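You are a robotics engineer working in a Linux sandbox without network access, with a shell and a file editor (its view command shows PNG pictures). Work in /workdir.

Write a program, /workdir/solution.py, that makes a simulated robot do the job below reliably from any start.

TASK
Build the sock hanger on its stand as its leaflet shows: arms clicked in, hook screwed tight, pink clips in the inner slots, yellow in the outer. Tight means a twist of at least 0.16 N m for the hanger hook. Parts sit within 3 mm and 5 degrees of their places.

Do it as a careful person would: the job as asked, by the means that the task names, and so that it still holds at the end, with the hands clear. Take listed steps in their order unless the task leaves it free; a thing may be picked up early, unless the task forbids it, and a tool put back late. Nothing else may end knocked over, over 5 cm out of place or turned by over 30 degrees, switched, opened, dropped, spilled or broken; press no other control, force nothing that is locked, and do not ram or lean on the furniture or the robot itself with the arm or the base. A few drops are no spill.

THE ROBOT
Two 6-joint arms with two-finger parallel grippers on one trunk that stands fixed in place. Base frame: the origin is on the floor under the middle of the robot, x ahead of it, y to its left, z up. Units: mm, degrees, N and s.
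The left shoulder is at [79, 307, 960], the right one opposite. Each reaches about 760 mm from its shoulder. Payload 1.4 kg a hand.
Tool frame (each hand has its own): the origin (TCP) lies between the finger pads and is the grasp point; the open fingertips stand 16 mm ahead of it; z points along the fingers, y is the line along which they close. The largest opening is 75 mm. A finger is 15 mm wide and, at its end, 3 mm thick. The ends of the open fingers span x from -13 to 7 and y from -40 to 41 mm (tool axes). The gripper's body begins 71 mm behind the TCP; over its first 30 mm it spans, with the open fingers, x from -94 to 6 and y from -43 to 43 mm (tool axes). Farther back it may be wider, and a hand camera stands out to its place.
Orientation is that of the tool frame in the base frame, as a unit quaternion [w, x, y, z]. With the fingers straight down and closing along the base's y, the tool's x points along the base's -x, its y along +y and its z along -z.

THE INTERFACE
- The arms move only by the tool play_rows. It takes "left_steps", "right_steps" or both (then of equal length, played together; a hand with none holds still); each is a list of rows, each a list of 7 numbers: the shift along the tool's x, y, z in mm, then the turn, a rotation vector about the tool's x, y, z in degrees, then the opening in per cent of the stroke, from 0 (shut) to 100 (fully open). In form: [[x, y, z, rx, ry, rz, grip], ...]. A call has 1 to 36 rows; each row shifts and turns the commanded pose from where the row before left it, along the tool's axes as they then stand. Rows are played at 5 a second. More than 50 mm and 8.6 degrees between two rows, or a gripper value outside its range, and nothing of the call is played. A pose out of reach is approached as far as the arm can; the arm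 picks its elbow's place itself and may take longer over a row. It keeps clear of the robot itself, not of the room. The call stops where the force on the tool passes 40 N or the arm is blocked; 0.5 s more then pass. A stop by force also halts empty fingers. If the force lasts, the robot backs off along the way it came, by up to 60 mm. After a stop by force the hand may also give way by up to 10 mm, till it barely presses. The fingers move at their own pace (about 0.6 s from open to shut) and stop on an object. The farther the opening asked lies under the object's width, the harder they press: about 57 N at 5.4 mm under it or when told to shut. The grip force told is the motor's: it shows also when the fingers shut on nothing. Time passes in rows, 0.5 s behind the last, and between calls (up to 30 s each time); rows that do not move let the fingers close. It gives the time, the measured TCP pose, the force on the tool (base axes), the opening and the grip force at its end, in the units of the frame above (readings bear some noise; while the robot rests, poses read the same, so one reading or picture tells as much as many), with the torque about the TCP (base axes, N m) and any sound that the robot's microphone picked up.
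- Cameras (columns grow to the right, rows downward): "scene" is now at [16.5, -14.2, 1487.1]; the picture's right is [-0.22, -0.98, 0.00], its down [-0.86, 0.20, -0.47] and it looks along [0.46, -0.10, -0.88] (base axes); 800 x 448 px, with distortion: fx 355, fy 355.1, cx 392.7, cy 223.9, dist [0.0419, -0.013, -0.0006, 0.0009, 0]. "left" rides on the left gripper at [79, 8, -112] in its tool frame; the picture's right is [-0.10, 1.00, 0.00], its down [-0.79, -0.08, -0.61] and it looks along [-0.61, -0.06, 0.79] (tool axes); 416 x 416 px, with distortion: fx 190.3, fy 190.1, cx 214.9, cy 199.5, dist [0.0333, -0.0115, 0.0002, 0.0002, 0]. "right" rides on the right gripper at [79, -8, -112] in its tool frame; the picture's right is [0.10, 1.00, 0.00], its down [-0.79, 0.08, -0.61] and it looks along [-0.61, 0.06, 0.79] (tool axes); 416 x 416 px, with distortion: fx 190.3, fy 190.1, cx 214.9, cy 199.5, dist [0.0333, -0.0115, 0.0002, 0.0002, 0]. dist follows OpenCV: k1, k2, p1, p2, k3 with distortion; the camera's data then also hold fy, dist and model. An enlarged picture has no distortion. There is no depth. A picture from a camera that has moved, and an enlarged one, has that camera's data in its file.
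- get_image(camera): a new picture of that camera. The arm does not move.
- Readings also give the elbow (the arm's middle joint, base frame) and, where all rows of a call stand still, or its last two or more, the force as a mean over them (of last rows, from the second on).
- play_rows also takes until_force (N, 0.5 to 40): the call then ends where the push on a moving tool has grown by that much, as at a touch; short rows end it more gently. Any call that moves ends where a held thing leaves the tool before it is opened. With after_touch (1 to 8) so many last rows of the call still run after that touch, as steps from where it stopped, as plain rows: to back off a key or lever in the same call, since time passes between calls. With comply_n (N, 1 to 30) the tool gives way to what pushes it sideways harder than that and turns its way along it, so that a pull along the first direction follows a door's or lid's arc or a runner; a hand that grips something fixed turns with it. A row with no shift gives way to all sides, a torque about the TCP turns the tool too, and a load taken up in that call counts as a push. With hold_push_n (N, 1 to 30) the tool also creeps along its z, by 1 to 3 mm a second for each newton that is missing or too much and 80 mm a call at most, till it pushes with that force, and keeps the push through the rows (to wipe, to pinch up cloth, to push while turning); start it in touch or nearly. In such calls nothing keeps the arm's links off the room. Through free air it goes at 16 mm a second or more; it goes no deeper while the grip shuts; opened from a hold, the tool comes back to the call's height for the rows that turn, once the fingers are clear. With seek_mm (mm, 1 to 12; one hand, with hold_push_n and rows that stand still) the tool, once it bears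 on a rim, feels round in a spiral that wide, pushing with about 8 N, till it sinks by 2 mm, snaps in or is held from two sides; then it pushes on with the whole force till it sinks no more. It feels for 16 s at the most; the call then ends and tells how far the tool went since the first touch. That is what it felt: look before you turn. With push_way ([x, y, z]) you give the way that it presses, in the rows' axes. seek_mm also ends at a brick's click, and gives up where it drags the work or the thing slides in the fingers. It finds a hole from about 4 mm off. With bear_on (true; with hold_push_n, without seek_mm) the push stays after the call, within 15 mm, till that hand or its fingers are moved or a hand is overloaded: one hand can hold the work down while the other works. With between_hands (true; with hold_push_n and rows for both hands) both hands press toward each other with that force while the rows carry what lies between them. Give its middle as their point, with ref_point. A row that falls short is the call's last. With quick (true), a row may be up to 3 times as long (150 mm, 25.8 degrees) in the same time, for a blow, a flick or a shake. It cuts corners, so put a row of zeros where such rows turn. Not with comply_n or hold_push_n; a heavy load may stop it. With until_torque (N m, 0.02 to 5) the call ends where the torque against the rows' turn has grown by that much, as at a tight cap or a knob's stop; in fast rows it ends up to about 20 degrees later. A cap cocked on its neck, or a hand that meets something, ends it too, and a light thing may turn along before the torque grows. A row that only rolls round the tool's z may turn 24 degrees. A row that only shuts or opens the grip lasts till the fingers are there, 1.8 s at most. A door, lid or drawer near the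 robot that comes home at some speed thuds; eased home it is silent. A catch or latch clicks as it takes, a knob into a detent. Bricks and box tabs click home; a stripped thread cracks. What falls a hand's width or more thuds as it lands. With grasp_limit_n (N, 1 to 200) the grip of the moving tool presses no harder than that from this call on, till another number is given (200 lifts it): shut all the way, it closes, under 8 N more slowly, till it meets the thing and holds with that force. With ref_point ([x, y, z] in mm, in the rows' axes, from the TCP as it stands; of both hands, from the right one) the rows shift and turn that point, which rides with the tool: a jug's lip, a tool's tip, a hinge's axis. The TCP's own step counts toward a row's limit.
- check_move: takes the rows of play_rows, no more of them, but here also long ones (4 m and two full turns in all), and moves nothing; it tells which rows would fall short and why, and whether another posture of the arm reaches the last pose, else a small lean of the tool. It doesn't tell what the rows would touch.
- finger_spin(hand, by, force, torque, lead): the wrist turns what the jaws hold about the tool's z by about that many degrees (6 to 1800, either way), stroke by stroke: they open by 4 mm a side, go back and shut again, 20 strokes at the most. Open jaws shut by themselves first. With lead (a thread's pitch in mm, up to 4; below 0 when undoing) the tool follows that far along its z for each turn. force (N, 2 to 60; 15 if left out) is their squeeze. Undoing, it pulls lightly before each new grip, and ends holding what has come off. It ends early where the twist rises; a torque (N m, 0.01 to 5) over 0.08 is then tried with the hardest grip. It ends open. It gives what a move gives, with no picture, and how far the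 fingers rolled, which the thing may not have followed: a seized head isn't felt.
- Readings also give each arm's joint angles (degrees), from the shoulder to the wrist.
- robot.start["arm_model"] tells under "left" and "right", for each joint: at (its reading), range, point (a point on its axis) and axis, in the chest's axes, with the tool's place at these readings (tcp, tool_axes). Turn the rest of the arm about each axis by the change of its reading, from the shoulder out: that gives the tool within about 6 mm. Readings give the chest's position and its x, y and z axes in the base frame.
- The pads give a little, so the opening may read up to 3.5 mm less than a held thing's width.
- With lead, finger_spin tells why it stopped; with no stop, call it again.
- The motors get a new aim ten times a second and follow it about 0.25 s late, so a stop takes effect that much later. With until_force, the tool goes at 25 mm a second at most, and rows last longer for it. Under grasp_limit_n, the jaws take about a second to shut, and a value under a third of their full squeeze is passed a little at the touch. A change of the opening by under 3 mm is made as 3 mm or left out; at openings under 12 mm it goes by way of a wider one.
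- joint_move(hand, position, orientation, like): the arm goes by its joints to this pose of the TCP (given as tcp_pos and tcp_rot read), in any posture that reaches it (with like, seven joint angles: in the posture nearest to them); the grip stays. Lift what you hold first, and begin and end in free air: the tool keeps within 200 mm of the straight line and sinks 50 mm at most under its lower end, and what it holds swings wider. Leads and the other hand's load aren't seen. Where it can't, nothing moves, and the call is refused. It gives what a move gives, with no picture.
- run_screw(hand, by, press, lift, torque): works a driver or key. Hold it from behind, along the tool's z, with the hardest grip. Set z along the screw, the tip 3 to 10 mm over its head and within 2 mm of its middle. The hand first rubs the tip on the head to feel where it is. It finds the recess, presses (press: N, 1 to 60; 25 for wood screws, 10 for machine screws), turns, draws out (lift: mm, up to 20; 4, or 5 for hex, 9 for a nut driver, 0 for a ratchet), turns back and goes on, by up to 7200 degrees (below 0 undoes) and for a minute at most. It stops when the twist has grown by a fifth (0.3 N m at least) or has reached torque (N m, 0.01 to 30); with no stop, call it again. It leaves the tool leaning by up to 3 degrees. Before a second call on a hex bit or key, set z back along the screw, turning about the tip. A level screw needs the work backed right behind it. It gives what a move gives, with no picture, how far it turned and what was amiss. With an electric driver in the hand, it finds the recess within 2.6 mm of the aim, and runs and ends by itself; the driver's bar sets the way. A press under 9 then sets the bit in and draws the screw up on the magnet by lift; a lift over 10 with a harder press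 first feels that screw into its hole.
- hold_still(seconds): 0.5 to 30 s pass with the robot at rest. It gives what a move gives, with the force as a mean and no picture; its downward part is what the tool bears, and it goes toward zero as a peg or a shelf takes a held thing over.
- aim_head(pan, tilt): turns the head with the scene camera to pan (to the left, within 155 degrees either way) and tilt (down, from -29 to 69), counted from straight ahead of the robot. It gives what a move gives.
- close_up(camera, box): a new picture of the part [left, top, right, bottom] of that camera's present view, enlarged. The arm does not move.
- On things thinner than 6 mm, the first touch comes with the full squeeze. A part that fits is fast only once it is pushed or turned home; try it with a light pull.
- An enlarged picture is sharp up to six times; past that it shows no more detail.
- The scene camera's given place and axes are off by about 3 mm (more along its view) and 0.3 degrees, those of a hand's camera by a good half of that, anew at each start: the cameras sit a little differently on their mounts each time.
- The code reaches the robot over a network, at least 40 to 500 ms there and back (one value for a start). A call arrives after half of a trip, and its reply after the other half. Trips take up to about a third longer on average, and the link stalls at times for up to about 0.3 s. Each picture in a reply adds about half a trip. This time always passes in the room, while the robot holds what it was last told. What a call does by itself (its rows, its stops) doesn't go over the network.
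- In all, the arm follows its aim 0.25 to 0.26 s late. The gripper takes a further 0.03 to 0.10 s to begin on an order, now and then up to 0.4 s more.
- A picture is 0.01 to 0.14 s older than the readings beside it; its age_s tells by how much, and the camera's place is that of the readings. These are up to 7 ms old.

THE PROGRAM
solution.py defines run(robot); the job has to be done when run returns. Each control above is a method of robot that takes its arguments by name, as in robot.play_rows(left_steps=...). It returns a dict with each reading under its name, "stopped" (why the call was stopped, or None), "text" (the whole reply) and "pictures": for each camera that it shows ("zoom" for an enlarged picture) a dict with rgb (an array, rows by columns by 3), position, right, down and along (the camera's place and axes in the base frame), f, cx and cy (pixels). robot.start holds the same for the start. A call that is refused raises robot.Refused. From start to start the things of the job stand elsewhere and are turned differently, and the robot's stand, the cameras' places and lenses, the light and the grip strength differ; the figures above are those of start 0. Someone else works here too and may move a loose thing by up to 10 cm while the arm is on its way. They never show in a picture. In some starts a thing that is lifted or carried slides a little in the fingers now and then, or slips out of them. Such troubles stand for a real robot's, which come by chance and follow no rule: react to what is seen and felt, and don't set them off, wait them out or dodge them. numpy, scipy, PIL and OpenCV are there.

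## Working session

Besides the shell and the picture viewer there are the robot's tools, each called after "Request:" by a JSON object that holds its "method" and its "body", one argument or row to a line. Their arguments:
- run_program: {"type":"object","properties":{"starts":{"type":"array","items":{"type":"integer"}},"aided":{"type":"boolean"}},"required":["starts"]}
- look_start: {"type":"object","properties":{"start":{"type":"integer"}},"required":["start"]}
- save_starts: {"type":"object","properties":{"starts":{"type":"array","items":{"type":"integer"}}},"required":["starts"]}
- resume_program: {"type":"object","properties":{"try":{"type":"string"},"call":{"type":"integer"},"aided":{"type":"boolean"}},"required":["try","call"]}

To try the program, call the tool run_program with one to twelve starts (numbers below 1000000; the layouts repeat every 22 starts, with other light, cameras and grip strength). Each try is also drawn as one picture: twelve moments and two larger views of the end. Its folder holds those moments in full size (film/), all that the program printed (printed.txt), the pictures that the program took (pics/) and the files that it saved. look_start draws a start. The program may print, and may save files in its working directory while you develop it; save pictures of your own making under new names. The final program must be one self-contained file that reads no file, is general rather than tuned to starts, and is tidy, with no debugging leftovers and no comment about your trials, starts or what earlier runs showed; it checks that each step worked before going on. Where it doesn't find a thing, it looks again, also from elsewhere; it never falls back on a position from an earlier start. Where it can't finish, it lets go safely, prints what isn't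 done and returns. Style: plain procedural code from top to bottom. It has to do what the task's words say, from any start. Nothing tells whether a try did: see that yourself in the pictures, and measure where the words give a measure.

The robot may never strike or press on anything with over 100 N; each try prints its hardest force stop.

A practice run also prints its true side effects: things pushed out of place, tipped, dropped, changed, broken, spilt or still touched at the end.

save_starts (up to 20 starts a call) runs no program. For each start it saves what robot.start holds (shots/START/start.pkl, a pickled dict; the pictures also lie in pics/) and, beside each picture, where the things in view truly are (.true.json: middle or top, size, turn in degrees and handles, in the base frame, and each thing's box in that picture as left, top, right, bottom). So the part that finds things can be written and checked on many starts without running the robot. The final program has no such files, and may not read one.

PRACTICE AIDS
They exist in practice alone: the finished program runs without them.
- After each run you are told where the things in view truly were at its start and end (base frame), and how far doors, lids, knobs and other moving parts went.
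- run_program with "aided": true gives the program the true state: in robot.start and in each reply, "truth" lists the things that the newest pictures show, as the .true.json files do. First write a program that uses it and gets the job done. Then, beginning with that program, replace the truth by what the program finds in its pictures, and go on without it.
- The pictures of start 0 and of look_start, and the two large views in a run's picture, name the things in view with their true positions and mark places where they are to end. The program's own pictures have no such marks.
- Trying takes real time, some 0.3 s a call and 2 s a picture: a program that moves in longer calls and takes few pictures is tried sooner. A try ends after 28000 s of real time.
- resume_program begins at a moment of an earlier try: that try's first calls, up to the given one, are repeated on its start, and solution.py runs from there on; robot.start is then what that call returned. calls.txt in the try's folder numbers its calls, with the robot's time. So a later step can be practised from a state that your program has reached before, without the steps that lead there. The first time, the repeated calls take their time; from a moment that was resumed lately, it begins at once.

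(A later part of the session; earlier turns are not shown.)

```bash
cd /workdir; for s in 151 156 159; do echo == $s; grep -n -B14 -A8 "Setback" runs/061_start$s/log.txt | cut -c1-200 | head -90; done
```

```text
== 151
23-   fit 4 in_hand r 0.86 70 [ 1.06  0.11 -0.44  0.12  0.16 -0.17]
24-   held arm 0.86 70 [ 1.06  0.11 -0.44  0.12  0.16 -0.17]
25-   fit 5 see_hub r 0.94 602 [ 3.59 -0.22  1.72  0.1  -0.02  0.18]
26-   fit 6 see_hub r 0.94 579 [ 2.88  0.98  1.15 -0.23 -0.15 -0.27]
27-down r t 112.4 [563.07 -89.12 832.19] [-0.24  0.9   0.95 -0.01  0.    0.07] F [7.7 2.9 5.2] op 10.8  
28-   play#77 into_pocket 10 r t 114.7 [563.17 -89.15 829.32]  F [ 4.6  1.9 12.4] op 10.8  
29-peg 0 [24.89  0.16 -1.91]
30-   play#78 into_pocket 26 r t 116.9 [562.7  -88.83 823.91]  F [-6.3 -3.4 25. ] op 10.8  ['heard: snap']
31---- call 82 real 136
32-122.7 arm table [367. 247. 733.] left -> table None via  40 19 [0.0, 10.8]
33-   way 7 [868, 915, 930, 939, 940, 933, 918, 948] 1.0
34-   way 19 [1010, 925, 906, 906, 906, 885, 805] 2.0
35-   fit 7 find l 0.7 289 [ 8.65  0.99 12.64 -0.8   2.35 -2.06]
36-   fit 8 find l 0.57 308 [-0.66  1.45  1.61 -1.06  0.69 -1.12]
37:Setback: the fingers did not get the arm part
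38-   way 16 [789, 869, 910, 911, 911, 909, 969] 2.0
39-   check ('arm', 1) 0.96 422 [ 1.22 -0.77  0.74 -0.53 -0.45  0.7 ]
40-   leaflet 0.97 730 [33.58 -0.17 -0.8   0.   -0.   -0.11]
41-   lying scene block [522 158] 0.45 0.84 [ 478. -330.  721.] [-0.01 -0.02  1.  ]
42-   lying scene arm [261 232] 0.42 0.94 [361. 244. 739.] [-0.01  0.    1.  ]
43-   lying scene arm [325 153] 0.34 0.94 [558. 225. 739.] [-0.02  0.01  1.  ]
44-   lying scene arm [267 209] 0.34 0.88 [413. 240. 739.] [-0.02  0.01  1.  ]
45-   lying scene arm [272 188] 0.32 0.93 [461. 235. 739.] [-0.02  0.01  1.  ]
== 156
485-   way 153 [911, 949, 1009, 1030, 1010, 950] 24.0
486-   fit 217 in_hand l 0.84 282 [ 0.09 -0.16 -0.03  0.16 -0.53 -0.  ]
487-   held pink 0.84 282 [ 0.09 -0.16 -0.03  0.16 -0.53 -0.  ]
488-   fit 218 see_slot l 0.78 314 [ 0.05  0.22 -0.8  -0.64  0.19  2.49]
489-   fit 219 in_hand l 0.83 210 [ 0.27 -1.52 -0.96 -0.82 -0.15 -0.  ]
490-   held pink 0.82 211 [ 0.34 -2.54 -0.97 -0.83 -0.22 -1.99]
491-   fit 220 see_slot l 0.89 245 [ 0.89 -0.97 -0.58 -0.79 -0.01  0.51]
492-   fit 221 see_slot l 0.92 229 [ 0.34 -1.24  0.48 -0.66 -0.16  0.47]
493-   fit 222 see_slot l 0.9 210 [ 0.69  0.28  0.36 -0.66 -0.27  0.74]
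494-short 1.3 6.5
495-   fit 223 see_slot l 0.89 193 [ 1.5   0.31 -0.09 -0.32 -0.35  0.68]
496-short 0.8 7.3
497-   fit 224 see_slot l 0.0 0 [-0.  0. -0. -0. -0. -0.]
498-   fit 225 see_slot l 0.0 0 [-0.  0. -0. -0. -0. -0.]
499:Setback: the hand's camera does not make out an arm's slot
500-   way 6 [882, 901, 919, 917, 918, 921, 982] 4.0
501-   check ('arm', 5) 0.91 428 [ 0.77  0.33  0.26  0.08 -0.33 -0.28]
502-   check ('arm', 3) 0.96 489 [0.14 0.3  0.46 0.56 0.65 0.68]
503-   check ('arm', 1) 1.0 387 [ 1.09 -0.33  0.46 -0.7  -0.4   0.02]
504-   check ('arm', 0) 0.84 434 [ 0.82 -0.34  0.34 -0.14 -0.49  1.  ]
505-   check ('arm', 4) 0.93 498 [ 0.7   0.15  0.83  0.58 -0.74 -0.01]
506-   check ('arm', 2) 0.91 457 [-0.32 -0.22  0.28 -0.31  0.69 -0.01]
507-   check ('hook', 0) 0.9 352 [-0.28  0.02  0.96 -0.45 -0.63 -0.06]
== 159
145-   play#214 into_pocket 10 l t 430.5 [578.33  -5.58 827.15]  F [-4.3  2.8 11.9] op 10.5  
146-peg 0 [23.21  1.86 -1.85]
147-   play#215 into_pocket 26 l t 433.0 [577.85  -5.14 821.97]  F [-14.    8.5  26.7] op 10.5  ['heard: snap']
148---- call 219 real 432
149-440.0 arm table [488. 237. 733.] left -> pocket ('arm', 1)  7 -91 50 [14.2, 8.0, 6.3]
150-   way 17 [864, 907, 916, 922, 924, 922, 915, 904, 841] 2.0
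151-   fit 28 find l 0.89 258 [-1.46 -0.18 -1.15  0.48 -0.28  0.14]
152-   fit 29 find l 0.82 244 [-0.36 -1.14  0.06  0.08  0.22  0.14]
153-   fit 30 in_hand l 0.72 178 [-0.11 -0.79  0.03 -0.08 -0.01  0.37]
154-   held arm 0.72 178 [-0.11 -0.79  0.03 -0.08 -0.01  0.37]
155-   way 112 [786, 802, 825, 824, 824, 825, 825, 871, 887] 23.0
156-   fit 31 in_hand l 0.71 179 [-0.01 -0.07 -0.1  -0.05 -0.03 -0.08]
157-   held arm 0.71 179 [-0.01 -0.07 -0.1  -0.05 -0.03 -0.08]
158-   fit 32 see_hub l 0.96 107 [-1.01 -1.97 -0.27  0.39  0.24 -1.54]
159:Setback: the part sits so in the fingers that the hand cannot bring it to its place
160-   way 85 [856, 897, 881, 883, 883, 840, 797, 777] 7.0
161-   way 17 [783, 863, 901, 918, 916, 915, 917, 922, 983] 2.0
162-   check ('arm', 0) 0.96 471 [ 0.52 -0.22  0.42  0.11 -0.09  0.08]
163-   check ('arm', 4) 0.94 466 [ 0.42  0.19  0.58  0.53 -0.21  0.69]
164-   check ('arm', 2) 0.94 481 [-0.51 -0.3   0.13 -0.49  0.26 -0.08]
165-   leaflet 0.94 757 [78.73 -3.76  2.28  0.   -0.    0.1 ]
166-   lying scene block [467 180] 0.42 0.77 [ 519. -228.  719.] [ 0.   -0.01  1.  ]
167-   lying scene arm [367 232] 0.43 0.97 [ 358. -113.  733.] [-0.1 -0.   1. ]
--
518-   settle 4 [ 0.39 -1.61  0.18  0.12 -0.01 -0.25] 19
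519-   fit 209 in_hand l 0.89 316 [-0.16 -0.16 -0.24 -1.29 -1.87 -0.04]
520-   held pink 0.89 316 [-0.16 -0.16 -0.24 -1.29 -1.87 -0.04]
521-   way in [0. 0.] 6.0
522-   way 150 [855, 907, 932, 920, 920, 946, 964, 935] 24.0
523-   fit 210 in_hand l 0.85 318 [-0.15  0.4  -0.05 -0.76  0.12 -0.01]
524-   held pink 0.85 318 [-0.15  0.4  -0.05 -0.76  0.12 -0.01]
525-   fit 211 see_slot l 0.87 315 [-1.32 -1.37 -0.59 -0.7   0.1  -0.23]
526-   fit 212 in_hand l 0.88 258 [-0.4   1.15 -0.45 -0.18  0.01 -0.01]
527-   held pink 0.88 258 [-0.4   1.15 -0.45 -0.18  0.01 -0.01]
528-   fit 213 see_slot l 0.96 115 [ 0.38  0.36  0.31 -0.45  0.11  0.16]
529-   fit 214 see_slot l 0.98 110 [ 0.68  0.88 -0.24 -0.27  0.2   0.56]
530-   fit 215 see_slot l 0.0 0 [-3.7  -2.19  0.96 -0.    0.   -0.  ]
531-   fit 216 see_slot l 0.0 0 [-7.36 -3.8   7.01 -0.   -0.   -6.  ]
532:Setback: the hand's camera does not make out an arm's slot
533-   way 1222 [838, 913, 967, 1023, 1011, 947, 905, 885, 869, 856, 821, 786] 1003.0
534-   way 18 [779, 859, 920, 923, 925, 925, 923, 922, 920, 919, 979] 2.0
535-   check ('arm', 0) 0.96 429 [ 0.4  -0.09  0.36 -0.13 -0.2   0.06]
536-   check ('arm', 4) 0.92 475 [ 0.23  0.44  0.12  0.51 -0.28  0.59]
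537-   check ('arm', 2) 0.95 462 [-0.38 -0.37  0.11 -0.54  0.26 -0.18]
538-   check ('arm', 1) 1.0 390 [ 0.51 -0.32  0.21 -0.61 -0.12 -0.66]
539-   check ('arm', 3) 0.93 486 [-0.33  0.29  0.16  0.44  0.15  0.1 ]
540-   check ('arm', 5) 0.9 416 [0.52 0.22 0.47 0.06 0.   0.15]
```

```bash
cd /workdir; cat src/50_start* src/60_survey*
```

```text
# ---------------------------------------------------------------- getting ready

HEAD_VIEWS = ((0, 55), (10, 52), (0, 55), (-10, 52), (0, 55), (0, 45))
HUB_VIEWS = ((0, 130, 130, 0, 20), (0, 70, 90, 25, 30), (25, 150, 90, 45, 0), (50, 100, 110, -10, 10),
             (-20, 90, 90, -20, 45), (-25, 160, 80, -45, -5), (-50, 110, 110, 5, 20))


def rest_pose(hand):
    return tool_pose((250, 480 * SIDE[hand], 1010), 10 * SIDE[hand], 10)


def overhead(picture, height, cell):
    """The scene picture redrawn as a plan of the level at this height; rows run along x."""
    x, y = np.meshgrid(np.arange(150, 850, cell), np.arange(-520, 520, cell), indexing="ij")
    spots = pixels(picture, apply(inv(picture["eye"]), np.c_[x.ravel(), y.ravel(), np.full(x.size, height)]))
    spots = spots.reshape(*x.shape, 2).astype(np.float32)
    return cv2.remap(picture["rgb"], spots[..., 0], spots[..., 1], cv2.INTER_LINEAR), np.dstack([x, y])


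def turn_head():
    """Turns the head to the next of its views of the table, and takes a picture."""
    pan, tilt = HEAD_VIEWS[now["views"] % len(HEAD_VIEWS)]
    now["reply"], now["views"] = now["robot"].aim_head(pan=pan, tilt=tilt), now["views"] + 1
    picture = now["robot"].get_image(camera="scene")["pictures"]["scene"]
    now["scene"] = camera_pose(picture)
    return dict(picture, eye=now["scene"])


def lost(what):
    """The trouble that something is not seen; the next look for it is from elsewhere."""
    turn_head()
    return Trouble("%s is not seen" % what)


def find_hub(picture):
    """The hub's frame, if the scene picture shows it."""
    plan, places = overhead(picture, HUB_TOP, 2.0)
    x, y = np.meshgrid(np.arange(-22, 23) * 2.0, np.arange(-22, 23) * 2.0, indexing="ij")
    scores = []
    for yaw in range(0, 60, 10):
        angle, radius = np.radians(wrap(np.degrees(np.arctan2(y, x)) - yaw, 60)), np.hypot(x, y)
        face = (radius < 38) & ~((abs(radius * np.cos(angle) - 24) < 9.3) & (abs(radius * np.sin(angle)) < 6.4))
        scores.append(cv2.matchTemplate(plan.min(2).astype(np.float32), cv2.GaussianBlur(face.astype(np.float32), (0, 0), 1),
                                        cv2.TM_CCOEFF_NORMED))
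    scores, shape = np.array(scores), joined(HUB, STAND)
    for _ in range(4):
        k, i, j = np.unravel_index(scores.argmax(), scores.shape)
        scores[:, max(0, i - 15):i + 15, max(0, j - 15):j + 15] = -1
        view = inv(now["scene"]) @ spin(10 * k, (*places[i + 22, j + 22], HUB_TOP))
        fit = search(close_up("scene", apply(view, shape[0][:, :3])), shape, [view, view @ spin(5), view @ spin(-5)], 10,
                     give=(10, 10, 0.01, 0.01, 0.01, 6))
        hub = now["scene"] @ fit["view"]
        if fit["share"] > 0.55:
            way = hub[:3, 3] - now["scene"][:3, 3]
            return spin(bearing(hub[:3, 0]), hub[:3, 3] + way * (HUB_TOP - hub[2, 3]) / way[2])


def find_mount(hand):
    """Finds where the hand's camera sits from its picture of the open fingertips against the wall."""
    given = now["mount"][hand]
    for heading, tilt in ((0, 55), (-25, 62), (-10, 30)):
        move(hand, tool_pose((330, 480 * SIDE[hand], 1030), heading * SIDE[hand], tilt), rest=2)
        shape = fingertip_shape(opening(hand))
        picture = close_up(hand, apply(inv(given), shape[0][:, :3]), 12)
        fit = search(picture, shape, [pose((0, 0, d)) @ inv(given) for d in (-6, -3, 0, 3, 6)], 6,
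                     give=(4, 4, 4, 0.05, 0.05, 0.05), grain=0.6)
        if fit["share"] > 0.8:
            now["mount"][hand] = pose(inv(fit["view"])[:3, 3], given[:3, :3])
            return


def sight_hub(hand, reach, shape, cover=()):
    """Fits the hub in the hand's camera, where it may be off by reach (mm)."""
    view = inv(eye_of(hand)) @ now["hub"]
    picture = close_up(hand, apply(view, shape[0][:, :3]), 4 + reach * now["lens"][hand]["f"] / view[2, 3])
    give = np.array([1, 1, 1, 0.4, 0.4, 0.4]) * min(reach, 10)
    return search(picture, shape, [view], reach, own_fingers(hand) + list(cover), give)


def learn_arm(hand):
    """Views the hub from several postures to learn how the arm truly stands."""
    hub, shape = now["hub"][:3, 3], joined(HUB, STAND)
    outward = bearing(hub - shoulder(hand))
    for aside, back, height, swing, tilt in HUB_VIEWS:
        way = outward + aside
        target = tool_pose(hub + rot((0, 0, way)) @ (-back, 0, height), way + swing, tilt)
        while reserve(hand, target) < 8:
            target = pose(rot((0, 0, outward)) @ (-10, 0, 0)) @ target
        move(hand, target, rest=2)
        for reach in ((45, 4) if len(now["sights"][hand]) < 1 else (15,) if len(now["sights"][hand]) < 3 else (8,)):
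            fit = sight_hub(hand, reach, shape)
            if fit["share"] > 0.65:
                learn_from(hand, fit)
    move(hand, rest_pose(hand))
    if len(now["sights"][hand]) < 4:
        raise Trouble("the %s hand's camera does not make out the hub" % hand)


def get_ready():
    """Finds the hub, and by it how the hands and their cameras truly stand."""
    for hand in HANDS:
        find_mount(hand)
        move(hand, rest_pose(hand))
    for _ in HEAD_VIEWS:
        picture = now["overview"] = turn_head()
        now["hub"] = find_hub(picture)
        if now["hub"] is not None:
            break
    else:
        raise Trouble("the hub is not seen")
    u, v = spots_of(picture, now["hub"][:3, 3])[0]
    now["white"] = np.percentile(picture["rgb"][v - 10:v + 11, u - 10:u + 11], 85, axis=(0, 1))
    for hand in HANDS:
        learn_arm(hand)


# ---------------------------------------------------------------- finding the things on the table

def panorama(camera):
    """One sharp picture, put together from nine enlarged ones and toned like the first overview of the table."""
    plain = dict(now["robot"].get_image(camera=camera)["pictures"][camera], eye=eye_of(camera))
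    zoom, lower = (4, 40) if camera == "scene" else (3, -1)
    frame = np.array(plain["rgb"].shape[1::-1])
    middle, half = frame // 2 + (0, lower), frame // (2 * zoom)
    width, height = zoom * (6 * half - 28)
    whole = dict(rgb=np.zeros((height, width, 3), np.uint8), eye=plain["eye"], camera=camera, f=zoom * plain["f"],
                 cx=width / 2 + zoom * (plain["cx"] - middle[0]), cy=height / 2 + zoom * (plain["cy"] - middle[1]))
    spots = (np.indices((20, 10)).T.reshape(-1, 2) + 0.5) * frame / (20, 10)
    ground = on_level(plain, spots / (1, 1 + (camera in HANDS)), TABLE)
    ground = ground[np.argsort(from_hub(ground))[:80]]
    tone = np.median(shades_at(now["overview"], spots_of(now["overview"], ground)) / shades_at(plain, spots_of(plain, ground)), 0)
    for place in itertools.product((-1, 0, 1), repeat=2):
        centre = middle + place * (2 * half - 8)
        tile = now["robot"].close_up(camera=camera, box=[*map(int, centre - half), *map(int, centre + half)])["pictures"]["zoom"]
        same = spots_of(plain, apply(plain["eye"], 99 * rays(tile, spots)))
        gain = np.median(shades_at(plain, same) / shades_at(tile, spots.astype(int)), 0)
        k = whole["f"] / tile["f"]
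        fit_in = np.array([[k, 0, whole["cx"] - k * tile["cx"]], [0, k, whole["cy"] - k * tile["cy"]]])
        cv2.warpAffine((tile["rgb"] * gain * tone).clip(0, 255).astype(np.uint8), fit_in, (int(width), int(height)), whole["rgb"],
                       borderMode=cv2.BORDER_TRANSPARENT)
    return whole


def ramp(value, low, high):
    return np.clip((value - low) / (high - low), 0, 1)


def tints(rgb):
    """For each colour of the kit, how plainly each pixel has it."""
    hue, rich, bright = cv2.split(cv2.cvtColor((rgb / now["white"]).astype(np.float32), cv2.COLOR_RGB2HSV))
    plain = ramp(rich * bright, 0.07, 0.14) * ramp(rich, 0.25, 0.4)
    return dict(arm=plain * ramp(abs(hue - 186), 30, 18), pink=plain * ramp(abs(hue - 332), 28, 18),
                yellow=plain * ramp(abs(hue - 50), 13, 9), wood=plain * ramp(abs(hue - 25), 20, 14),
                hook=ramp(bright, 0.45, 0.65) * ramp(rich, 0.3, 0.2))


def shrunk(picture, times):
    return dict(picture, f=picture["f"] / times, cx=(picture["cx"] + 0.5) / times - 0.5, cy=(picture["cy"] + 0.5) / times - 0.5,
                rgb=cv2.resize(picture["rgb"], None, fx=1 / times, fy=1 / times, interpolation=cv2.INTER_AREA))


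def cropped(picture, points, margin):
    spots = spots_of(picture, points)
    (u0, v0), (u1, v1) = np.maximum(spots.min(0) - margin, 0), spots.max(0) + margin
    return dict(f=picture["f"], cx=picture["cx"] - u0, cy=picture["cy"] - v0, rgb=picture["rgb"][v0:v1, u0:u1])


def stamp(picture, points, grow=0):
    """Marks where points of the base frame show in a picture."""
    mark = np.zeros(picture["rgb"].shape[:2], np.float32)
    mark[tuple(spots_of(picture, points).T[::-1])] = 1
    return cv2.dilate(mark, np.ones((2 * grow + 1,) * 2))


def ground_of(picture):
    """For each pixel, its place on the table's level."""
    height, width = picture["rgb"].shape[:2]
    return on_level(picture, np.indices((width, height)).T.reshape(-1, 2), TABLE).reshape(height, width, 3)


def disc(radius):
    return cv2.getStructuringElement(cv2.MORPH_ELLIPSE, (2 * radius + 1,) * 2)


def best_matches(small, tint, spot, bulk, rests, reach, step):
    """Lays a thing's outline, at each rest and turn, over the colour near a spot; the best come first."""
    matches, to_camera, tint, near = [], inv(small["eye"]), np.pad(tint, 300), disc(reach)
    for k, rest in enumerate(rests):
        points = apply(rest, bulk)
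        level = TABLE + points[:, 2].mean()
        here = on_level(small, [spot], level)[0]
        for yaw in range(0, 360, step):
            ground = spin(yaw, (*here[:2], TABLE))
            spots = np.round(pixels(small, apply(to_camera @ ground, points)) - spot).clip(-200, 200).astype(int)
            corner = spots.min(0) - 4
            inside = np.zeros(np.ptp(spots, axis=0)[::-1] + 9, np.float32)
            inside[spots[:, 1] - corner[1], spots[:, 0] - corner[0]] = 1
            rim = cv2.dilate(inside, np.ones((7, 7))) - inside
            u, v = spot + corner - reach + 300
            merit = near * cv2.matchTemplate(tint[v:v + len(rim) + 2 * reach, u:u + len(rim.T) + 2 * reach],
                                             inside / inside.sum() - rim / rim.sum(), cv2.TM_CCORR)
            there = on_level(small, [spot - reach + np.unravel_index(merit.argmax(), merit.shape)[::-1]], level)[0]
            matches.append((merit.max(), k, pose(there - here) @ ground))
    return sorted(matches, key=lambda match: -match[0])


def standing_out(tint, blur):
    return cv2.GaussianBlur(tint, (0, 0), blur) - 1.3 * cv2.GaussianBlur(tint, (0, 0), 3 * blur)


def best_fit(picture, kind, rests, matches, step):
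    """Tries the good matches, one for each rest and rough turn, on the sharp picture's edges."""
    tried, best, eye, flat = [], (0, 0.0, None), picture["eye"], rests is KIT[kind]["rests"]
    shifts = range(-48, 49, 8) if kind == "block" else (0,)
    for merit, k, ground in matches:
        yaw = bearing(ground[:3, 0])
        if merit > max(0.25, matches[0][0] - 0.15) and all(k != j or abs(wrap(yaw - other)) > 2.5 * step for j, other in tried):
            tried.append((k, yaw))
            shape = placed(KIT[kind]["shape"], rests[k])
            cover = [part @ eye for part in around(picture["camera"], ground)] if kind != "block" else []
            views = [inv(eye) @ ground @ spin(step * d, (0, y, 0)) for d in (0, -0.4, 0.4) for y in shifts]
            fit = search(cropped(picture, apply(ground, shape[0][:, :3]), 30 + 2 * max(shifts)), shape, views, 4, cover,
                         (5, 5, 0.01, 0.7, 0.7, 5) if flat else (6, 6, 6, 8, 8, 5))
            share = fit["share"] * min(1, fit["count"] / 110)
            best = max(best, (share + 0.3 * merit, share, eye @ fit["view"] @ rests[k]), key=lambda entry: entry[0])
            if len(tried) > (9 if flat else 45) or best[1] < 0.35 and len(tried) > (3 if flat else 9):
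                break
    return best[1:]


def find_lying(picture, small, tint, area, kind, rests, tries):
    """Yields the frames of things of a kind that lie in an area, wherever its colour stands out."""
    bulk = KIT[kind]["bulk"]
    blur, reach, step = dict(arm=(4, 32, 8), hook=(5, 14, 15), block=(16, 70, 4)).get(kind, (3, 22, 10))
    seeds = standing_out(tint, blur) * area
    while tries and seeds.max() > 0.12:
        seed = np.array(np.unravel_index(seeds.argmax(), seeds.shape)[::-1])
        _, k, ground = best_matches(small, tint, seed, bulk, KIT[kind]["rests"][:3], reach, step)[0]
        spot = spots_of(small, apply(ground @ KIT[kind]["rests"][k], KIT[kind]["middle"]))[0]
        share, frame = best_fit(picture, kind, rests, best_matches(small, tint, spot, bulk, rests, 12, step), step)
        print("   lying", picture["camera"], kind, seed, round(float(seeds.max()), 2), round(share, 2), *[] if frame is None else (frame[:3, 3].round(), frame[2, :3]))  #dbg
        if share > (0.66 if kind == "block" else 0.6) and not (picture["camera"] == "scene" and missed(frame)):
            yield frame
            tint = tint * (1 - stamp(small, apply(frame, bulk), 2))
            seeds = np.minimum(seeds, standing_out(tint, blur))
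        else:
            tries -= 1
            cv2.circle(seeds, tuple(map(int, seed)), reach // 2 + 6, 0, -1)


def missed(frame):
    """Whether a hand has twice found nothing where the scene camera shows a part."""
    return sum(size(frame[:3, 3] - place) < 8 for place in now["missed"]) > 1


def unfound(kind):
    return COUNTS[kind] - sum(thing["kind"] == kind for thing in now["things"] + list(now["built"].values()))


def known_in(small):
    """Marks the hanger and the parts that have been found."""
    return stamp(small, np.vstack([hanger_points()] + [points_of(thing) for thing in now["things"]]), 2)


def find_parts(picture, small, area, fallen):
    """Seeks in a picture the parts that are still unfound, lying flat or fallen anyhow."""
    tint = tints(small["rgb"])
    for kind in COUNTS:
        rests, tries = (FALLEN[kind], 2) if fallen else (KIT[kind]["rests"], 15)
        frames = find_lying(picture, small, tint[kind] * (1 - known_in(small)), area, kind, rests, tries)
        for frame in itertools.islice(frames, unfound(kind)):
            now["things"].append(dict(kind=kind, frame=frame, site="table", fallen=fallen))


def find_standing(small, tint, block, unseen):
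    """Which clips stand in which holes of the block: the choice that best explains the colours."""
    bulk = KIT["pink"]["bulk"]
    frames = sorted((block @ hole for hole in HOLES), key=lambda f: -size(f[:3, 3] - now["scene"][:3, 3]))
    marks = np.array([stamp(small, apply(f, bulk[bulk[:, 2] > -50])) > 0 for f in frames])
    area = marks.any(0) & (unseen == 0)
    seen, marks = np.c_[tint["pink"][area], tint["yellow"][area]], marks[:, area]
    looks, kinds = {None: (0, 0), "pink": (1, 0), "yellow": (0, 1)}, [None] * len(frames)

    def misfit(choice):
        drawn = np.zeros_like(seen)
        for mark, kind in zip(marks, choice):
            drawn[mark & bool(kind)] = looks[kind]
        return ((drawn - seen) ** 2).sum()

    for i in list(range(len(frames)))[::-1] * 3:
        kinds[i] = min(looks, key=lambda kind: misfit(kinds[:i] + [kind] + kinds[i + 1:]))
    return [dict(kind=kind, frame=frame, site="hole") for kind, frame in zip(kinds, frames) if kind and not missed(frame)]


def find_leaflet(small, large, places):
    """Where the leaflet shows, and its frame: it is the large white patch nearest to the hub."""
    away = np.linalg.norm(places - now["hub"][:3, 3], axis=2)
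    labels = cv2.connectedComponents(large * (away < 450))[1]
    if not labels.any():
        raise lost("the leaflet")
    patch = labels == labels.flat[np.where(labels > 0, away, np.inf).argmin()]
    hull = cv2.convexHull(cv2.findNonZero(patch.astype(np.uint8)))[:, 0]
    corners = places[hull[:, 1], hull[:, 0]]
    runs = np.roll(corners, -1, 0) - corners
    i = np.argmax([np.cross(side, UP) @ unit(corner + side / 2 - now["hub"][:3, 3]) for corner, side in zip(corners, runs)])
    foot = spin(bearing(-runs[i]), corners[i] + runs[i] / 2)
    views = [inv(now["scene"]) @ foot @ spin(turn) @ pose((x, 0, 0)) for x in range(-105, 106, 15) for turn in (-4, -2, 0, 2, 4)]
    fit = search(small, LEAFLET, views, 8, give=(10, 10, 0.01, 0.01, 0.01, 3))
    print("   leaflet", round(fit["share"], 2), fit["count"], between(foot, now["scene"] @ fit["view"]))  #dbg
    return cv2.fillConvexPoly(large * 0, hull, 1), now["scene"] @ fit["view"]


def other_leaflets(places):
    """The frames of leaflets that stand beside the kit's, from the places of their white."""
    x, y, _ = apply(inv(now["table"]), places).T
    sides = [(side, (x > 50) & (x < 260) & (side * y > 300)) for side in (1, -1)]
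    return [now["table"] @ spin(-90, (x[near].min(), side * (abs(y[near]).min() + 205), TABLE - HUB_TOP))
            for side, near in sides if near.sum() > 200]


def scene_fit(picture, shape, frames, reach, cover, give):
    fit = search(cropped(picture, apply(frames[0], shape[0][:, :3]), 60), shape,
                 [inv(now["scene"]) @ frame for frame in frames], reach, [part @ now["scene"] for part in cover], give)
    return dict(fit, frame=now["scene"] @ fit["view"])


def check_hanger(picture):
    """Notes the hanger's twist, and forgets the parts that are no longer seen on it."""
    whole = joined(HUB, *[placed(ARM, thing["local"]) for thing in now["built"].values() if thing["kind"] == "arm"])
    hub = scene_fit(picture, whole, [now["hub"] @ spin(turn) for turn in np.arange(-9, 8, 1.5)], 2, (), (1, 1, 0.1, 0.5, 0.5, 2))
    if hub["share"] < 0.45:
        raise lost("the hanger on its stand")
    now["twist"] = between(now["hub"], hub["frame"])[5]
    arms_off = {}
    for thing in sorted(hung(), key=lambda thing: thing["kind"] in SLOT_RADIUS):
        frame = (arms_off.get(thing["name"][1], EYE) if thing["kind"] in SLOT_RADIUS else EYE) @ frame_of(thing)
        frames = [frame @ spin(turn) for turn in (range(0, 360, 15) if thing["kind"] == "hook" else (0,))]
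        cover = around("scene", frames[0], thing)
        seen = scene_fit(picture, KIT[thing["kind"]]["shape"], frames, 2, cover, (1.5, 1.5, 1, 1, 1, 3))
        print("   check", thing["name"], round(seen["share"], 2), seen["count"], between(frames[0], seen["frame"]))  #dbg
        if seen["share"] < (0.56 if thing["kind"] in SLOT_RADIUS else 0.4):
            now["built"].pop(thing["name"], None)
            now["things"] = [other for other in now["things"] if other is not thing]
        elif thing["kind"] == "arm":
            arms_off[thing["name"][1]] = seen["frame"] @ inv(frame)
        elif thing["kind"] == "hook":
            thing["local"] = thing["local"] @ spin(bearing((inv(frames[0]) @ seen["frame"])[:3, 0]))


def find_placed(picture, kinds):
    """Seeks the unfound parts of some kinds in their places on the hanger, where they may have been left unfinished."""
    for stop in [on_hanger(kind, k) for kind in kinds for k in vacant(kind)]:
        kind = stop["kind"]
        if not unfound(kind) or kind in SLOT_RADIUS and ("arm", stop["name"][1]) not in now["built"]:
            continue
        frames = [stop["frame"] @ spin(yaw) for yaw in range(0, dict(arm=1, hook=360).get(kind, 180), 20)]
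        if kind in SLOT_RADIUS:
            frames = [perch for frame in frames for perch in perches(frame, stop)]
        seen = scene_fit(picture, KIT[kind]["shape"], frames, 7, around("scene", frames[0]), (3, 3, 3, 3, 3, 5))
        shades = shades_at(picture, spots_of(picture, apply(seen["frame"], KIT[kind]["spot"] + np.c_[circle(4, 8), np.zeros(8)])))
        print("   placed", stop["name"], round(seen["share"], 2), seen["count"], tints(shades[None])[kind].mean().round(2), between(frames[0], seen["frame"]))  #dbg
        if seen["share"] < 0.6 or tints(shades[None])[kind].mean() < 0.5:
            continue
        if kind in SLOT_RADIUS:
            now["things"].append(dict(stop, local=inv(hanger()) @ seen["frame"]))
        elif kind == "hook":
            now["built"][stop["name"]], now["tight"] = on_hanger(kind, 0, bearing((inv(hanger()) @ seen["frame"])[:3, 0])), 0
        else:
            now["built"][stop["name"]], now["suspect"] = stop, points_of(stop).mean(0)


def look_again(suspects):
    """Seeks the unfound parts with the hands' cameras: at some suspect places first, then from all round the hanger."""
    ring = [apply(now["table"], (x, y, TABLE - HUB_TOP))
            for x, y in ((-110, 0), (-30, 130), (-30, -130), (-220, -140), (-220, 140), (0, 300))]
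    ways = np.array(list(itertools.product(range(-120, 121, 15), range(-15, 35, 15), (130, 170))))
    for spot, aside in [(spot, aside) for spot in suspects for aside in (0, 70, -70)] + [(spot, 0) for spot in ring]:
        if not any(map(unfound, COUNTS)):
            break
        tools = np.array([tool_pose(spot, heading, tilt) @ pose((-12, 0, -back)) for heading, tilt, back in ways])
        inward = bearing(now["hub"][:3, 3] - spot) + aside
        poorer = (wrap(ways[:, 0] - inward) / 40) ** 2 + ((ways[:, 1] - 10) / 25) ** 2 + ways[:, 2] / 40
        try:
            hand, i = easiest(tools, 75, reliefs(), poorer)
        except Trouble:
            continue
        approach(hand, tools[i], 75)
        picture = panorama(hand)
        small = shrunk(picture, 4)
        near = np.linalg.norm(ground_of(small) - picture["eye"][:3, 3], axis=2) < 480
        find_parts(picture, small, near * (1 - stamp(small, apply(now["leaflet"], LEAFLET_POINTS), 3)), True)


def survey():
    """Looks over the table anew: what is in its place, where the other parts are and what else is in the way."""
    for hand in HANDS:
        park(hand)
    picture = panorama("scene")
    if now["built"]:
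        check_hanger(picture)
    small = shrunk(picture, 3)
    tint, places, built = tints(small["rgb"]), ground_of(small), stamp(small, hanger_points(), 2)
    large = cv2.morphologyEx((tint["hook"] * (1 - built) > 0.5).astype(np.uint8), cv2.MORPH_CLOSE, disc(5))
    large = cv2.morphologyEx(large, cv2.MORPH_OPEN, disc(14))
    leaflet, now["leaflet"] = find_leaflet(small, large, places)
    now["table"] = max((now["hub"] @ spin(30 + 60 * k) for k in range(6)), key=lambda frame: frame[:3, 0] @ now["leaflet"][:3, 1])
    walls = [apply(easel, LEAFLET_POINTS) for easel in [now["leaflet"]] + other_leaflets(places[large > leaflet])]
    area = (from_hub(places) < 560) * (places[..., 0] > 130)
    filled = (tint["wood"] + tint["pink"] + tint["yellow"]) * (1 - built)
    block = next(find_lying(picture, small, filled, area, "block", KIT["block"]["rests"], 15), None)
    if block is None:
        raise lost("the block of clips")
    now["block"], area = block, area * (1 - leaflet)
    now["things"] = find_standing(small, tint, block, built) + [thing for thing in now["things"] if "local" in thing]
    find_placed(picture, SLOT_RADIUS)
    find_parts(picture, small, area, False)
    find_placed(picture, ("arm", "hook"))
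    unknown = 1 - known_in(small)
    wood = tint["wood"] * unknown * (1 - stamp(small, apply(block, KIT["block"]["bulk"]), 3)) * area
    wood = on_level(small, np.argwhere(cv2.morphologyEx(wood, cv2.MORPH_OPEN, disc(1)) > 0.5)[:, ::-1], TABLE + 15)
    now["clutter"] = np.vstack([*walls, wood, wood[~on_ground(wood)] + 20 * UP])
    likely = area * (1 + on_ground(places.reshape(-1, 3)).reshape(area.shape))
    blots = [standing_out(tint[kind] * unknown, 4) * likely for kind in COUNTS if unfound(kind)]
    look_again([on_level(small, [np.unravel_index(blot.argmax(), blot.shape)[::-1]], TABLE + 20)[0] for blot in blots])
```

```bash
cd /workdir; cat src/10_geom* src/25_kit*
```

```text
"""Builds the sock hanger on its stand: six arms clicked in, the hook screwed tight, pink clips inside, yellow outside.

Everything is found by fitting the parts' outlines to pictures. The hub serves as a gauge for the arms' errors,
each grip and each placing is guided by the hand's camera, and the table is looked over after every step.
Units are mm, degrees and N; a frame is a 4 x 4 matrix."""

import functools
import heapq
import itertools

import cv2
import numpy as np
from scipy.spatial import ConvexHull
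from scipy.spatial.transform import Rotation

HANDS = ("left", "right")
SIDE = {"left": 1, "right": -1}
UP = np.array([0.0, 0.0, 1.0])
EYE = np.eye(4)


# ---------------------------------------------------------------- frames

def rot(vector):
    return cv2.Rodrigues(np.radians(np.asarray(vector, float)))[0]


def rotvec(frame):
    return np.degrees(Rotation.from_matrix(frame[:3, :3]).as_rotvec())


def pose(place=(0, 0, 0), turn=(0, 0, 0)):
    """A 4 x 4 frame from a place and a rotation vector (degrees) or matrix."""
    frame = np.eye(4)
    frame[:3, 3] = place
    frame[:3, :3] = turn if np.ndim(turn) == 2 else rot(turn)
    return frame


def spin(angle, place=(0, 0, 0)):
    return pose(place, (0, 0, angle))


def inv(frame):
    return pose(-frame[:3, :3].T @ frame[:3, 3], frame[:3, :3].T)


def apply(frame, points):
    return np.asarray(points, float) @ frame[:3, :3].T + frame[:3, 3]


def nudged(frame, step):
    return frame @ pose(step[:3], step[3:6])


def between(first, second):
    """The step (shift and turn, in the first frame's axes) from one frame to the other."""
    step = inv(first) @ second
    return np.r_[step[:3, 3], rotvec(step)]


def raised(frame, height):
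    return pose((0, 0, height)) @ frame


def backed(tool, distance):
    """A tool's pose drawn up by a distance, in the plane between its fingers."""
    return pose(unit(UP - tool[:3, 1] * tool[2, 1]) * distance) @ tool


def swung(frame, axis, angle):
    """A frame turned clockwise about the upright through a point."""
    return spin(-angle, axis) @ pose(-axis) @ frame


def size(vector):
    return float(np.linalg.norm(vector))


def unit(vector):
    return np.asarray(vector, float) / size(vector)


def bearing(vector):
    return float(np.degrees(np.arctan2(vector[1], vector[0])))


def turn_onto(way, goal):
    """The least turn that takes one direction onto another."""
    axis = np.cross(way, goal)
    return unit(axis if size(axis) > 1e-6 else (1, 0, 0)) * np.degrees(np.arctan2(size(axis), np.dot(way, goal)))


def lean(frame):
    return float(np.degrees(np.arccos(np.clip(frame[2, 2], -1, 1))))


def wrap(angle, period=360):
    return (angle + period / 2) % period - period / 2


def tool_pose(place, heading, tilt):
    """Fingers down, leaning by tilt toward the heading; the camera trails behind them."""
    return pose(place, rot((0, 0, heading)) @ rot((0, -tilt, 0)) @ np.diag([-1.0, 1, -1]))


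# ---------------------------------------------------------------- the robot's arms

JOINT_LOW = np.array([-148, -88, 28, -88, 2, -118.0])
JOINT_HIGH = np.array([173, 118, 175, 88, 178, 118.0])
FLANGE = pose((-44, 0, -166.3), np.diag([-1.0, 1, -1]))


def shoulder(hand):
    return np.array([60, 300 * SIDE[hand], 960.0])


def links(hand, q):
    """The frames of the six joints and of the tool."""
    s = SIDE[hand]
    frames = [spin(-s * q[0], shoulder(hand))]
    for place, turn in (((20, 0, 0), (0, q[1], 0)), ((0, 0, 264), (0, q[2] - 90, 0)),
                        ((245, 0, 60), (0, q[3] - 90, 0)), ((0, 0, -74), (s * (q[4] - 90), 0, 0)),
                        ((0, 0, 0), (0, 0, s * q[5]))):
        frames.append(frames[-1] @ pose(place, turn))
    return frames + [frames[-1] @ FLANGE]


def joints_for(hand, tool, longest=None):
    """The joint angles for one pose or many. Out of reach, the elbow's angle falls below its limit;
    with longest, the wrist is drawn in to that distance from the shoulder instead."""
    s = SIDE[hand]
    wrist = tool @ inv(FLANGE)
    x, y, z = np.moveaxis(wrist[..., :3, 3] - shoulder(hand), -1, 0)
    swing = np.arctan2(y, x)
    ahead = wrist[..., 0, :3] * np.cos(swing)[..., None] + wrist[..., 1, :3] * np.sin(swing)[..., None]
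    aside = wrist[..., 1, :3] * np.cos(swing)[..., None] - wrist[..., 0, :3] * np.sin(swing)[..., None]
    pitch = np.arctan2(ahead[..., 2], wrist[..., 2, 2])
    out, up = np.hypot(x, y) - 20 + 74 * np.sin(pitch), z + 74 * np.cos(pitch)
    upper, fore = 264, np.hypot(245, 60)
    span = np.clip(np.hypot(out, up), 30, longest or upper + fore - 1e-6)
    short = 0 if longest else np.maximum(0, np.hypot(out, up) - span) / 50
    q2 = np.arctan2(out, up) - np.arccos((upper ** 2 + span ** 2 - fore ** 2) / (2 * upper * span))
    q3 = np.arccos((span ** 2 - upper ** 2 - fore ** 2) / (2 * upper * fore)) + np.arctan2(60, 245)
    return np.degrees(np.stack([-s * swing, q2, q3 - short, pitch - q2 - q3 + np.pi,
                                np.pi / 2 - s * np.arcsin(np.clip(aside[..., 2], -1, 1)),
                                s * np.arctan2(aside[..., 0], aside[..., 1])], -1))


def sag(hand, q):
    """How far the arm's own weight bends its joints."""
    frames = links(hand, q)
    masses = [(1.2, apply(frames[1], (0, 0, 140))), (1.0, apply(frames[2], (130, 0, 50))),
              (0.4, apply(frames[3], (0, 0, -50))), (0.8, apply(frames[5], (0, 0, -60)))]
    bends = np.zeros(6)
    for j, axis, softness in ((1, 1, 0.04), (2, 1, 0.06), (3, 1, 0.53), (4, 0, 1.5 * SIDE[hand])):
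        arm = sum(mass * (place - frames[j][:3, 3]) for mass, place in masses[j - 1:]) * 0.00981
        bends[j] = softness * (arm[0] * frames[j][1, axis] - arm[1] * frames[j][0, axis])
    return bends


def read_pose(reply, hand):
    w, x, y, z = reply[hand + "_tcp_rot"]
    return pose(reply[hand + "_tcp_pos"], Rotation.from_quat([x, y, z, w]).as_matrix())


# ---------------------------------------------------------------- cameras

def camera_pose(picture):
    u, _, v = np.linalg.svd(np.array([picture["right"], picture["down"], picture["along"]], float).T)
    return pose(picture["position"], u @ v)


def pixels(picture, points):
    """Where points, given in the camera's frame, show in the picture."""
    points = np.atleast_2d(points)
    x, y = points[:, 0] / points[:, 2], points[:, 1] / points[:, 2]
    if "dist" in picture:
        k1, k2, p1, p2, k3 = picture["dist"]
        r = np.minimum(x * x + y * y, 2.5)
        g = 1 + k1 * r + k2 * r * r + k3 * r ** 3
        x, y = x * g + 2 * p1 * x * y + p2 * (r + 2 * x * x), y * g + p1 * (r + 2 * y * y) + 2 * p2 * x * y
    return np.c_[picture["f"] * x + picture["cx"], picture.get("fy", picture["f"]) * y + picture["cy"]]


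def rays(picture, spots):
    """Directions, in the camera's frame, through spots of the picture."""
    lens = np.array([[picture["f"], 0, picture["cx"]], [0, picture.get("fy", picture["f"]), picture["cy"]], [0, 0, 1.0]])
    flat = cv2.undistortPoints(np.array(spots, float).reshape(-1, 1, 2), lens, np.array(picture.get("dist", [0] * 5), float))
    return np.c_[flat[:, 0], np.ones(len(flat))]


def on_level(picture, spots, height):
    """The places at a height that show at spots of a picture; "eye" is its camera's frame."""
    eye = picture["eye"]
    ways = rays(picture, spots) @ eye[:3, :3].T
    return eye[:3, 3] + ways * ((height - eye[2, 3]) / np.minimum(ways[:, 2:], -0.01))


def spots_of(picture, places):
    """The pixels of a picture, or of its border, at which places of the base frame show."""
    points = apply(inv(picture["eye"]), places).clip((-np.inf, -np.inf, 1), None)
    return np.round(pixels(picture, points)).clip(0, np.array(picture["rgb"].shape[1::-1]) - 1).astype(int)


def shades_at(picture, spots):
    return picture["rgb"][spots[:, 1], spots[:, 0]] + 1.0


# ---------------------------------------------------------------- the parts of the kit
# rests: a part's frames over a spot of the table, one for each way in which it can lie there.
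# grips: the tool's frames in the part's frame, by heading and tilt; fine tells which leave the part untouched.
# stretches: spots where an odd grip or a fingertip can move a part that lies awkwardly; it is thin across its axis "long".

TABLE, HUB_TOP = 720.0, 809.5
TILTS = np.arange(-160, 161, 5)
ODD_THICK, ODD_WIDE, ODD_CLEAR = (3, 17), 30, 44


def resting(shape, middle, up, height=0):
    frame = pose(turn=turn_onto(up, UP)) @ pose(-np.array(middle))
    return raised(frame, height - apply(frame, shape[0][:, :3])[:, 2].min())


def kit_entry(shape, middle, ups, gap=1.6):
    return dict(shape=shape, bulk=cloud(shape, gap), points=cloud(shape, 2.2 * gap), middle=np.array(middle, float),
                rests=[resting(shape, middle, up[:3], *up[3:]) for up in ups])


def tumbled(kit, axis, rolls):
    """A part's frames where it has fallen on other things, with its long axis sloping or lifted off the table."""
    slopes = [(slope, 0) for slope in range(-60, 61, 12)] + list(itertools.product(range(-24, 25, 12), (15, 30, 45, 100)))
    return [resting(kit["shape"], kit["middle"], np.roll(rot((roll, 0, 0)) @ rot((0, slope, 0)) @ UP, axis), height)
            for roll in rolls for slope, height in slopes]


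def pinch(spot, heading, tilt):
    """The tool's pose with the fingertips' middle on a spot, but no part of them over 5.5 mm below it."""
    tool = tool_pose(spot, heading, tilt) @ pose((0, 0, -12))
    return raised(tool, max(0, spot[2] - 5.5 - apply(tool, [(5.5, 0, 16), (-6, 0, 16)])[:, 2].min()))


def untouched(points, tools, width, margin=0):
    """For each of the tool's poses, whether the hand, opened so wide, is clear of some points."""
    solids = [solid(corners) for corners in hand_parts(width)]
    return np.array([min(depth_in(p, solids[:2]).min(), depth_in(p, solids[2:]).min() - 4) > margin
                     for p in (apply(inv(tool), points) for tool in tools)], bool)


def grips(shape, spot, headings, thick, wide):
    """Grips on a spot where the part is so thick; the fingers come so wide apart."""
    frames = np.array([[pinch(spot, heading, tilt) for tilt in TILTS] for heading in headings])
    return dict(grips=frames, fine=np.array([untouched(shape[0][::4, :3], row, thick + 0.8) for row in frames]),
                spot=np.array(spot, float), thick=(thick - 4, thick + 1.5), wide=wide)


def squared(kind, grip):
    """An odd grip as it is once the part has turned its flat sides to the pads."""
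    across = grip[:3, 1] * (1 - KIT[kind]["long"])
    across = across if kind == "hook" else across * (abs(across) == abs(across).max())
    pad = apply(grip, (0, 0, 12))
    return pose(pad, turn_onto(grip[:3, 1], across)) @ pose(-pad) @ grip


KIT = dict(arm=dict(kit_entry(ARM, (75, 0, 0),
                              [(0, 0, 1, 7.2), (-0.098, 0, 1), (-1, 0, 0), (1, 0, 0), (0, 0, -1), (0, 1, 0), (0, -1, 0)]),
                    **grips(ARM, (27, 0, 8.3), (0, 180), 12, 28),
                    stretches=[(x, 0, 4.5) for x in (21, 40, 56, 84, 100, 118, 131)], long=EYE[0, :3]),
           hook=dict(kit_entry(HOOK, (0, 0, 10), [(0, 0, 1), (0.29, -0.94, -0.19), (0.29, 0.94, -0.19)]),
                     **grips(HOOK, (0, 0, 8.2), range(0, 360, 10), 38, 64), stretches=[(0, 0, 6), (0, 0, 71.5)], long=EYE[0, :3]),
           pink=dict(kit_entry(CLIP, (0, 0, -30), [(0, 1, -0.02), (1, 0, -0.07)]),
                     **grips(CLIP, (0, 0, 8.2), range(0, 360, 5), 13, 28),
                     stretches=[(0, 0, z) for z in (5, -38, -52, -66)], long=UP),
           block=kit_entry(BLOCK, (0, 0, 0), [(0, 0, 1)], 3.5))
KIT["yellow"] = KIT["pink"]
KIT["arm"]["fine"] &= (TILTS >= -40) & (TILTS <= np.array([[55], [50]]))
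FALLEN = dict(arm=tumbled(KIT["arm"], 0, range(0, 360, 45)), hook=tumbled(KIT["hook"], 2, range(0, 360, 30)),
              pink=tumbled(KIT["pink"], 2, range(0, 180, 45)), yellow=tumbled(KIT["pink"], 2, range(0, 180, 45)))
COUNTS = dict(arm=6, hook=1, pink=6, yellow=6)
HUB_POINTS = cloud(joined(HUB, STAND), 1.8)
```

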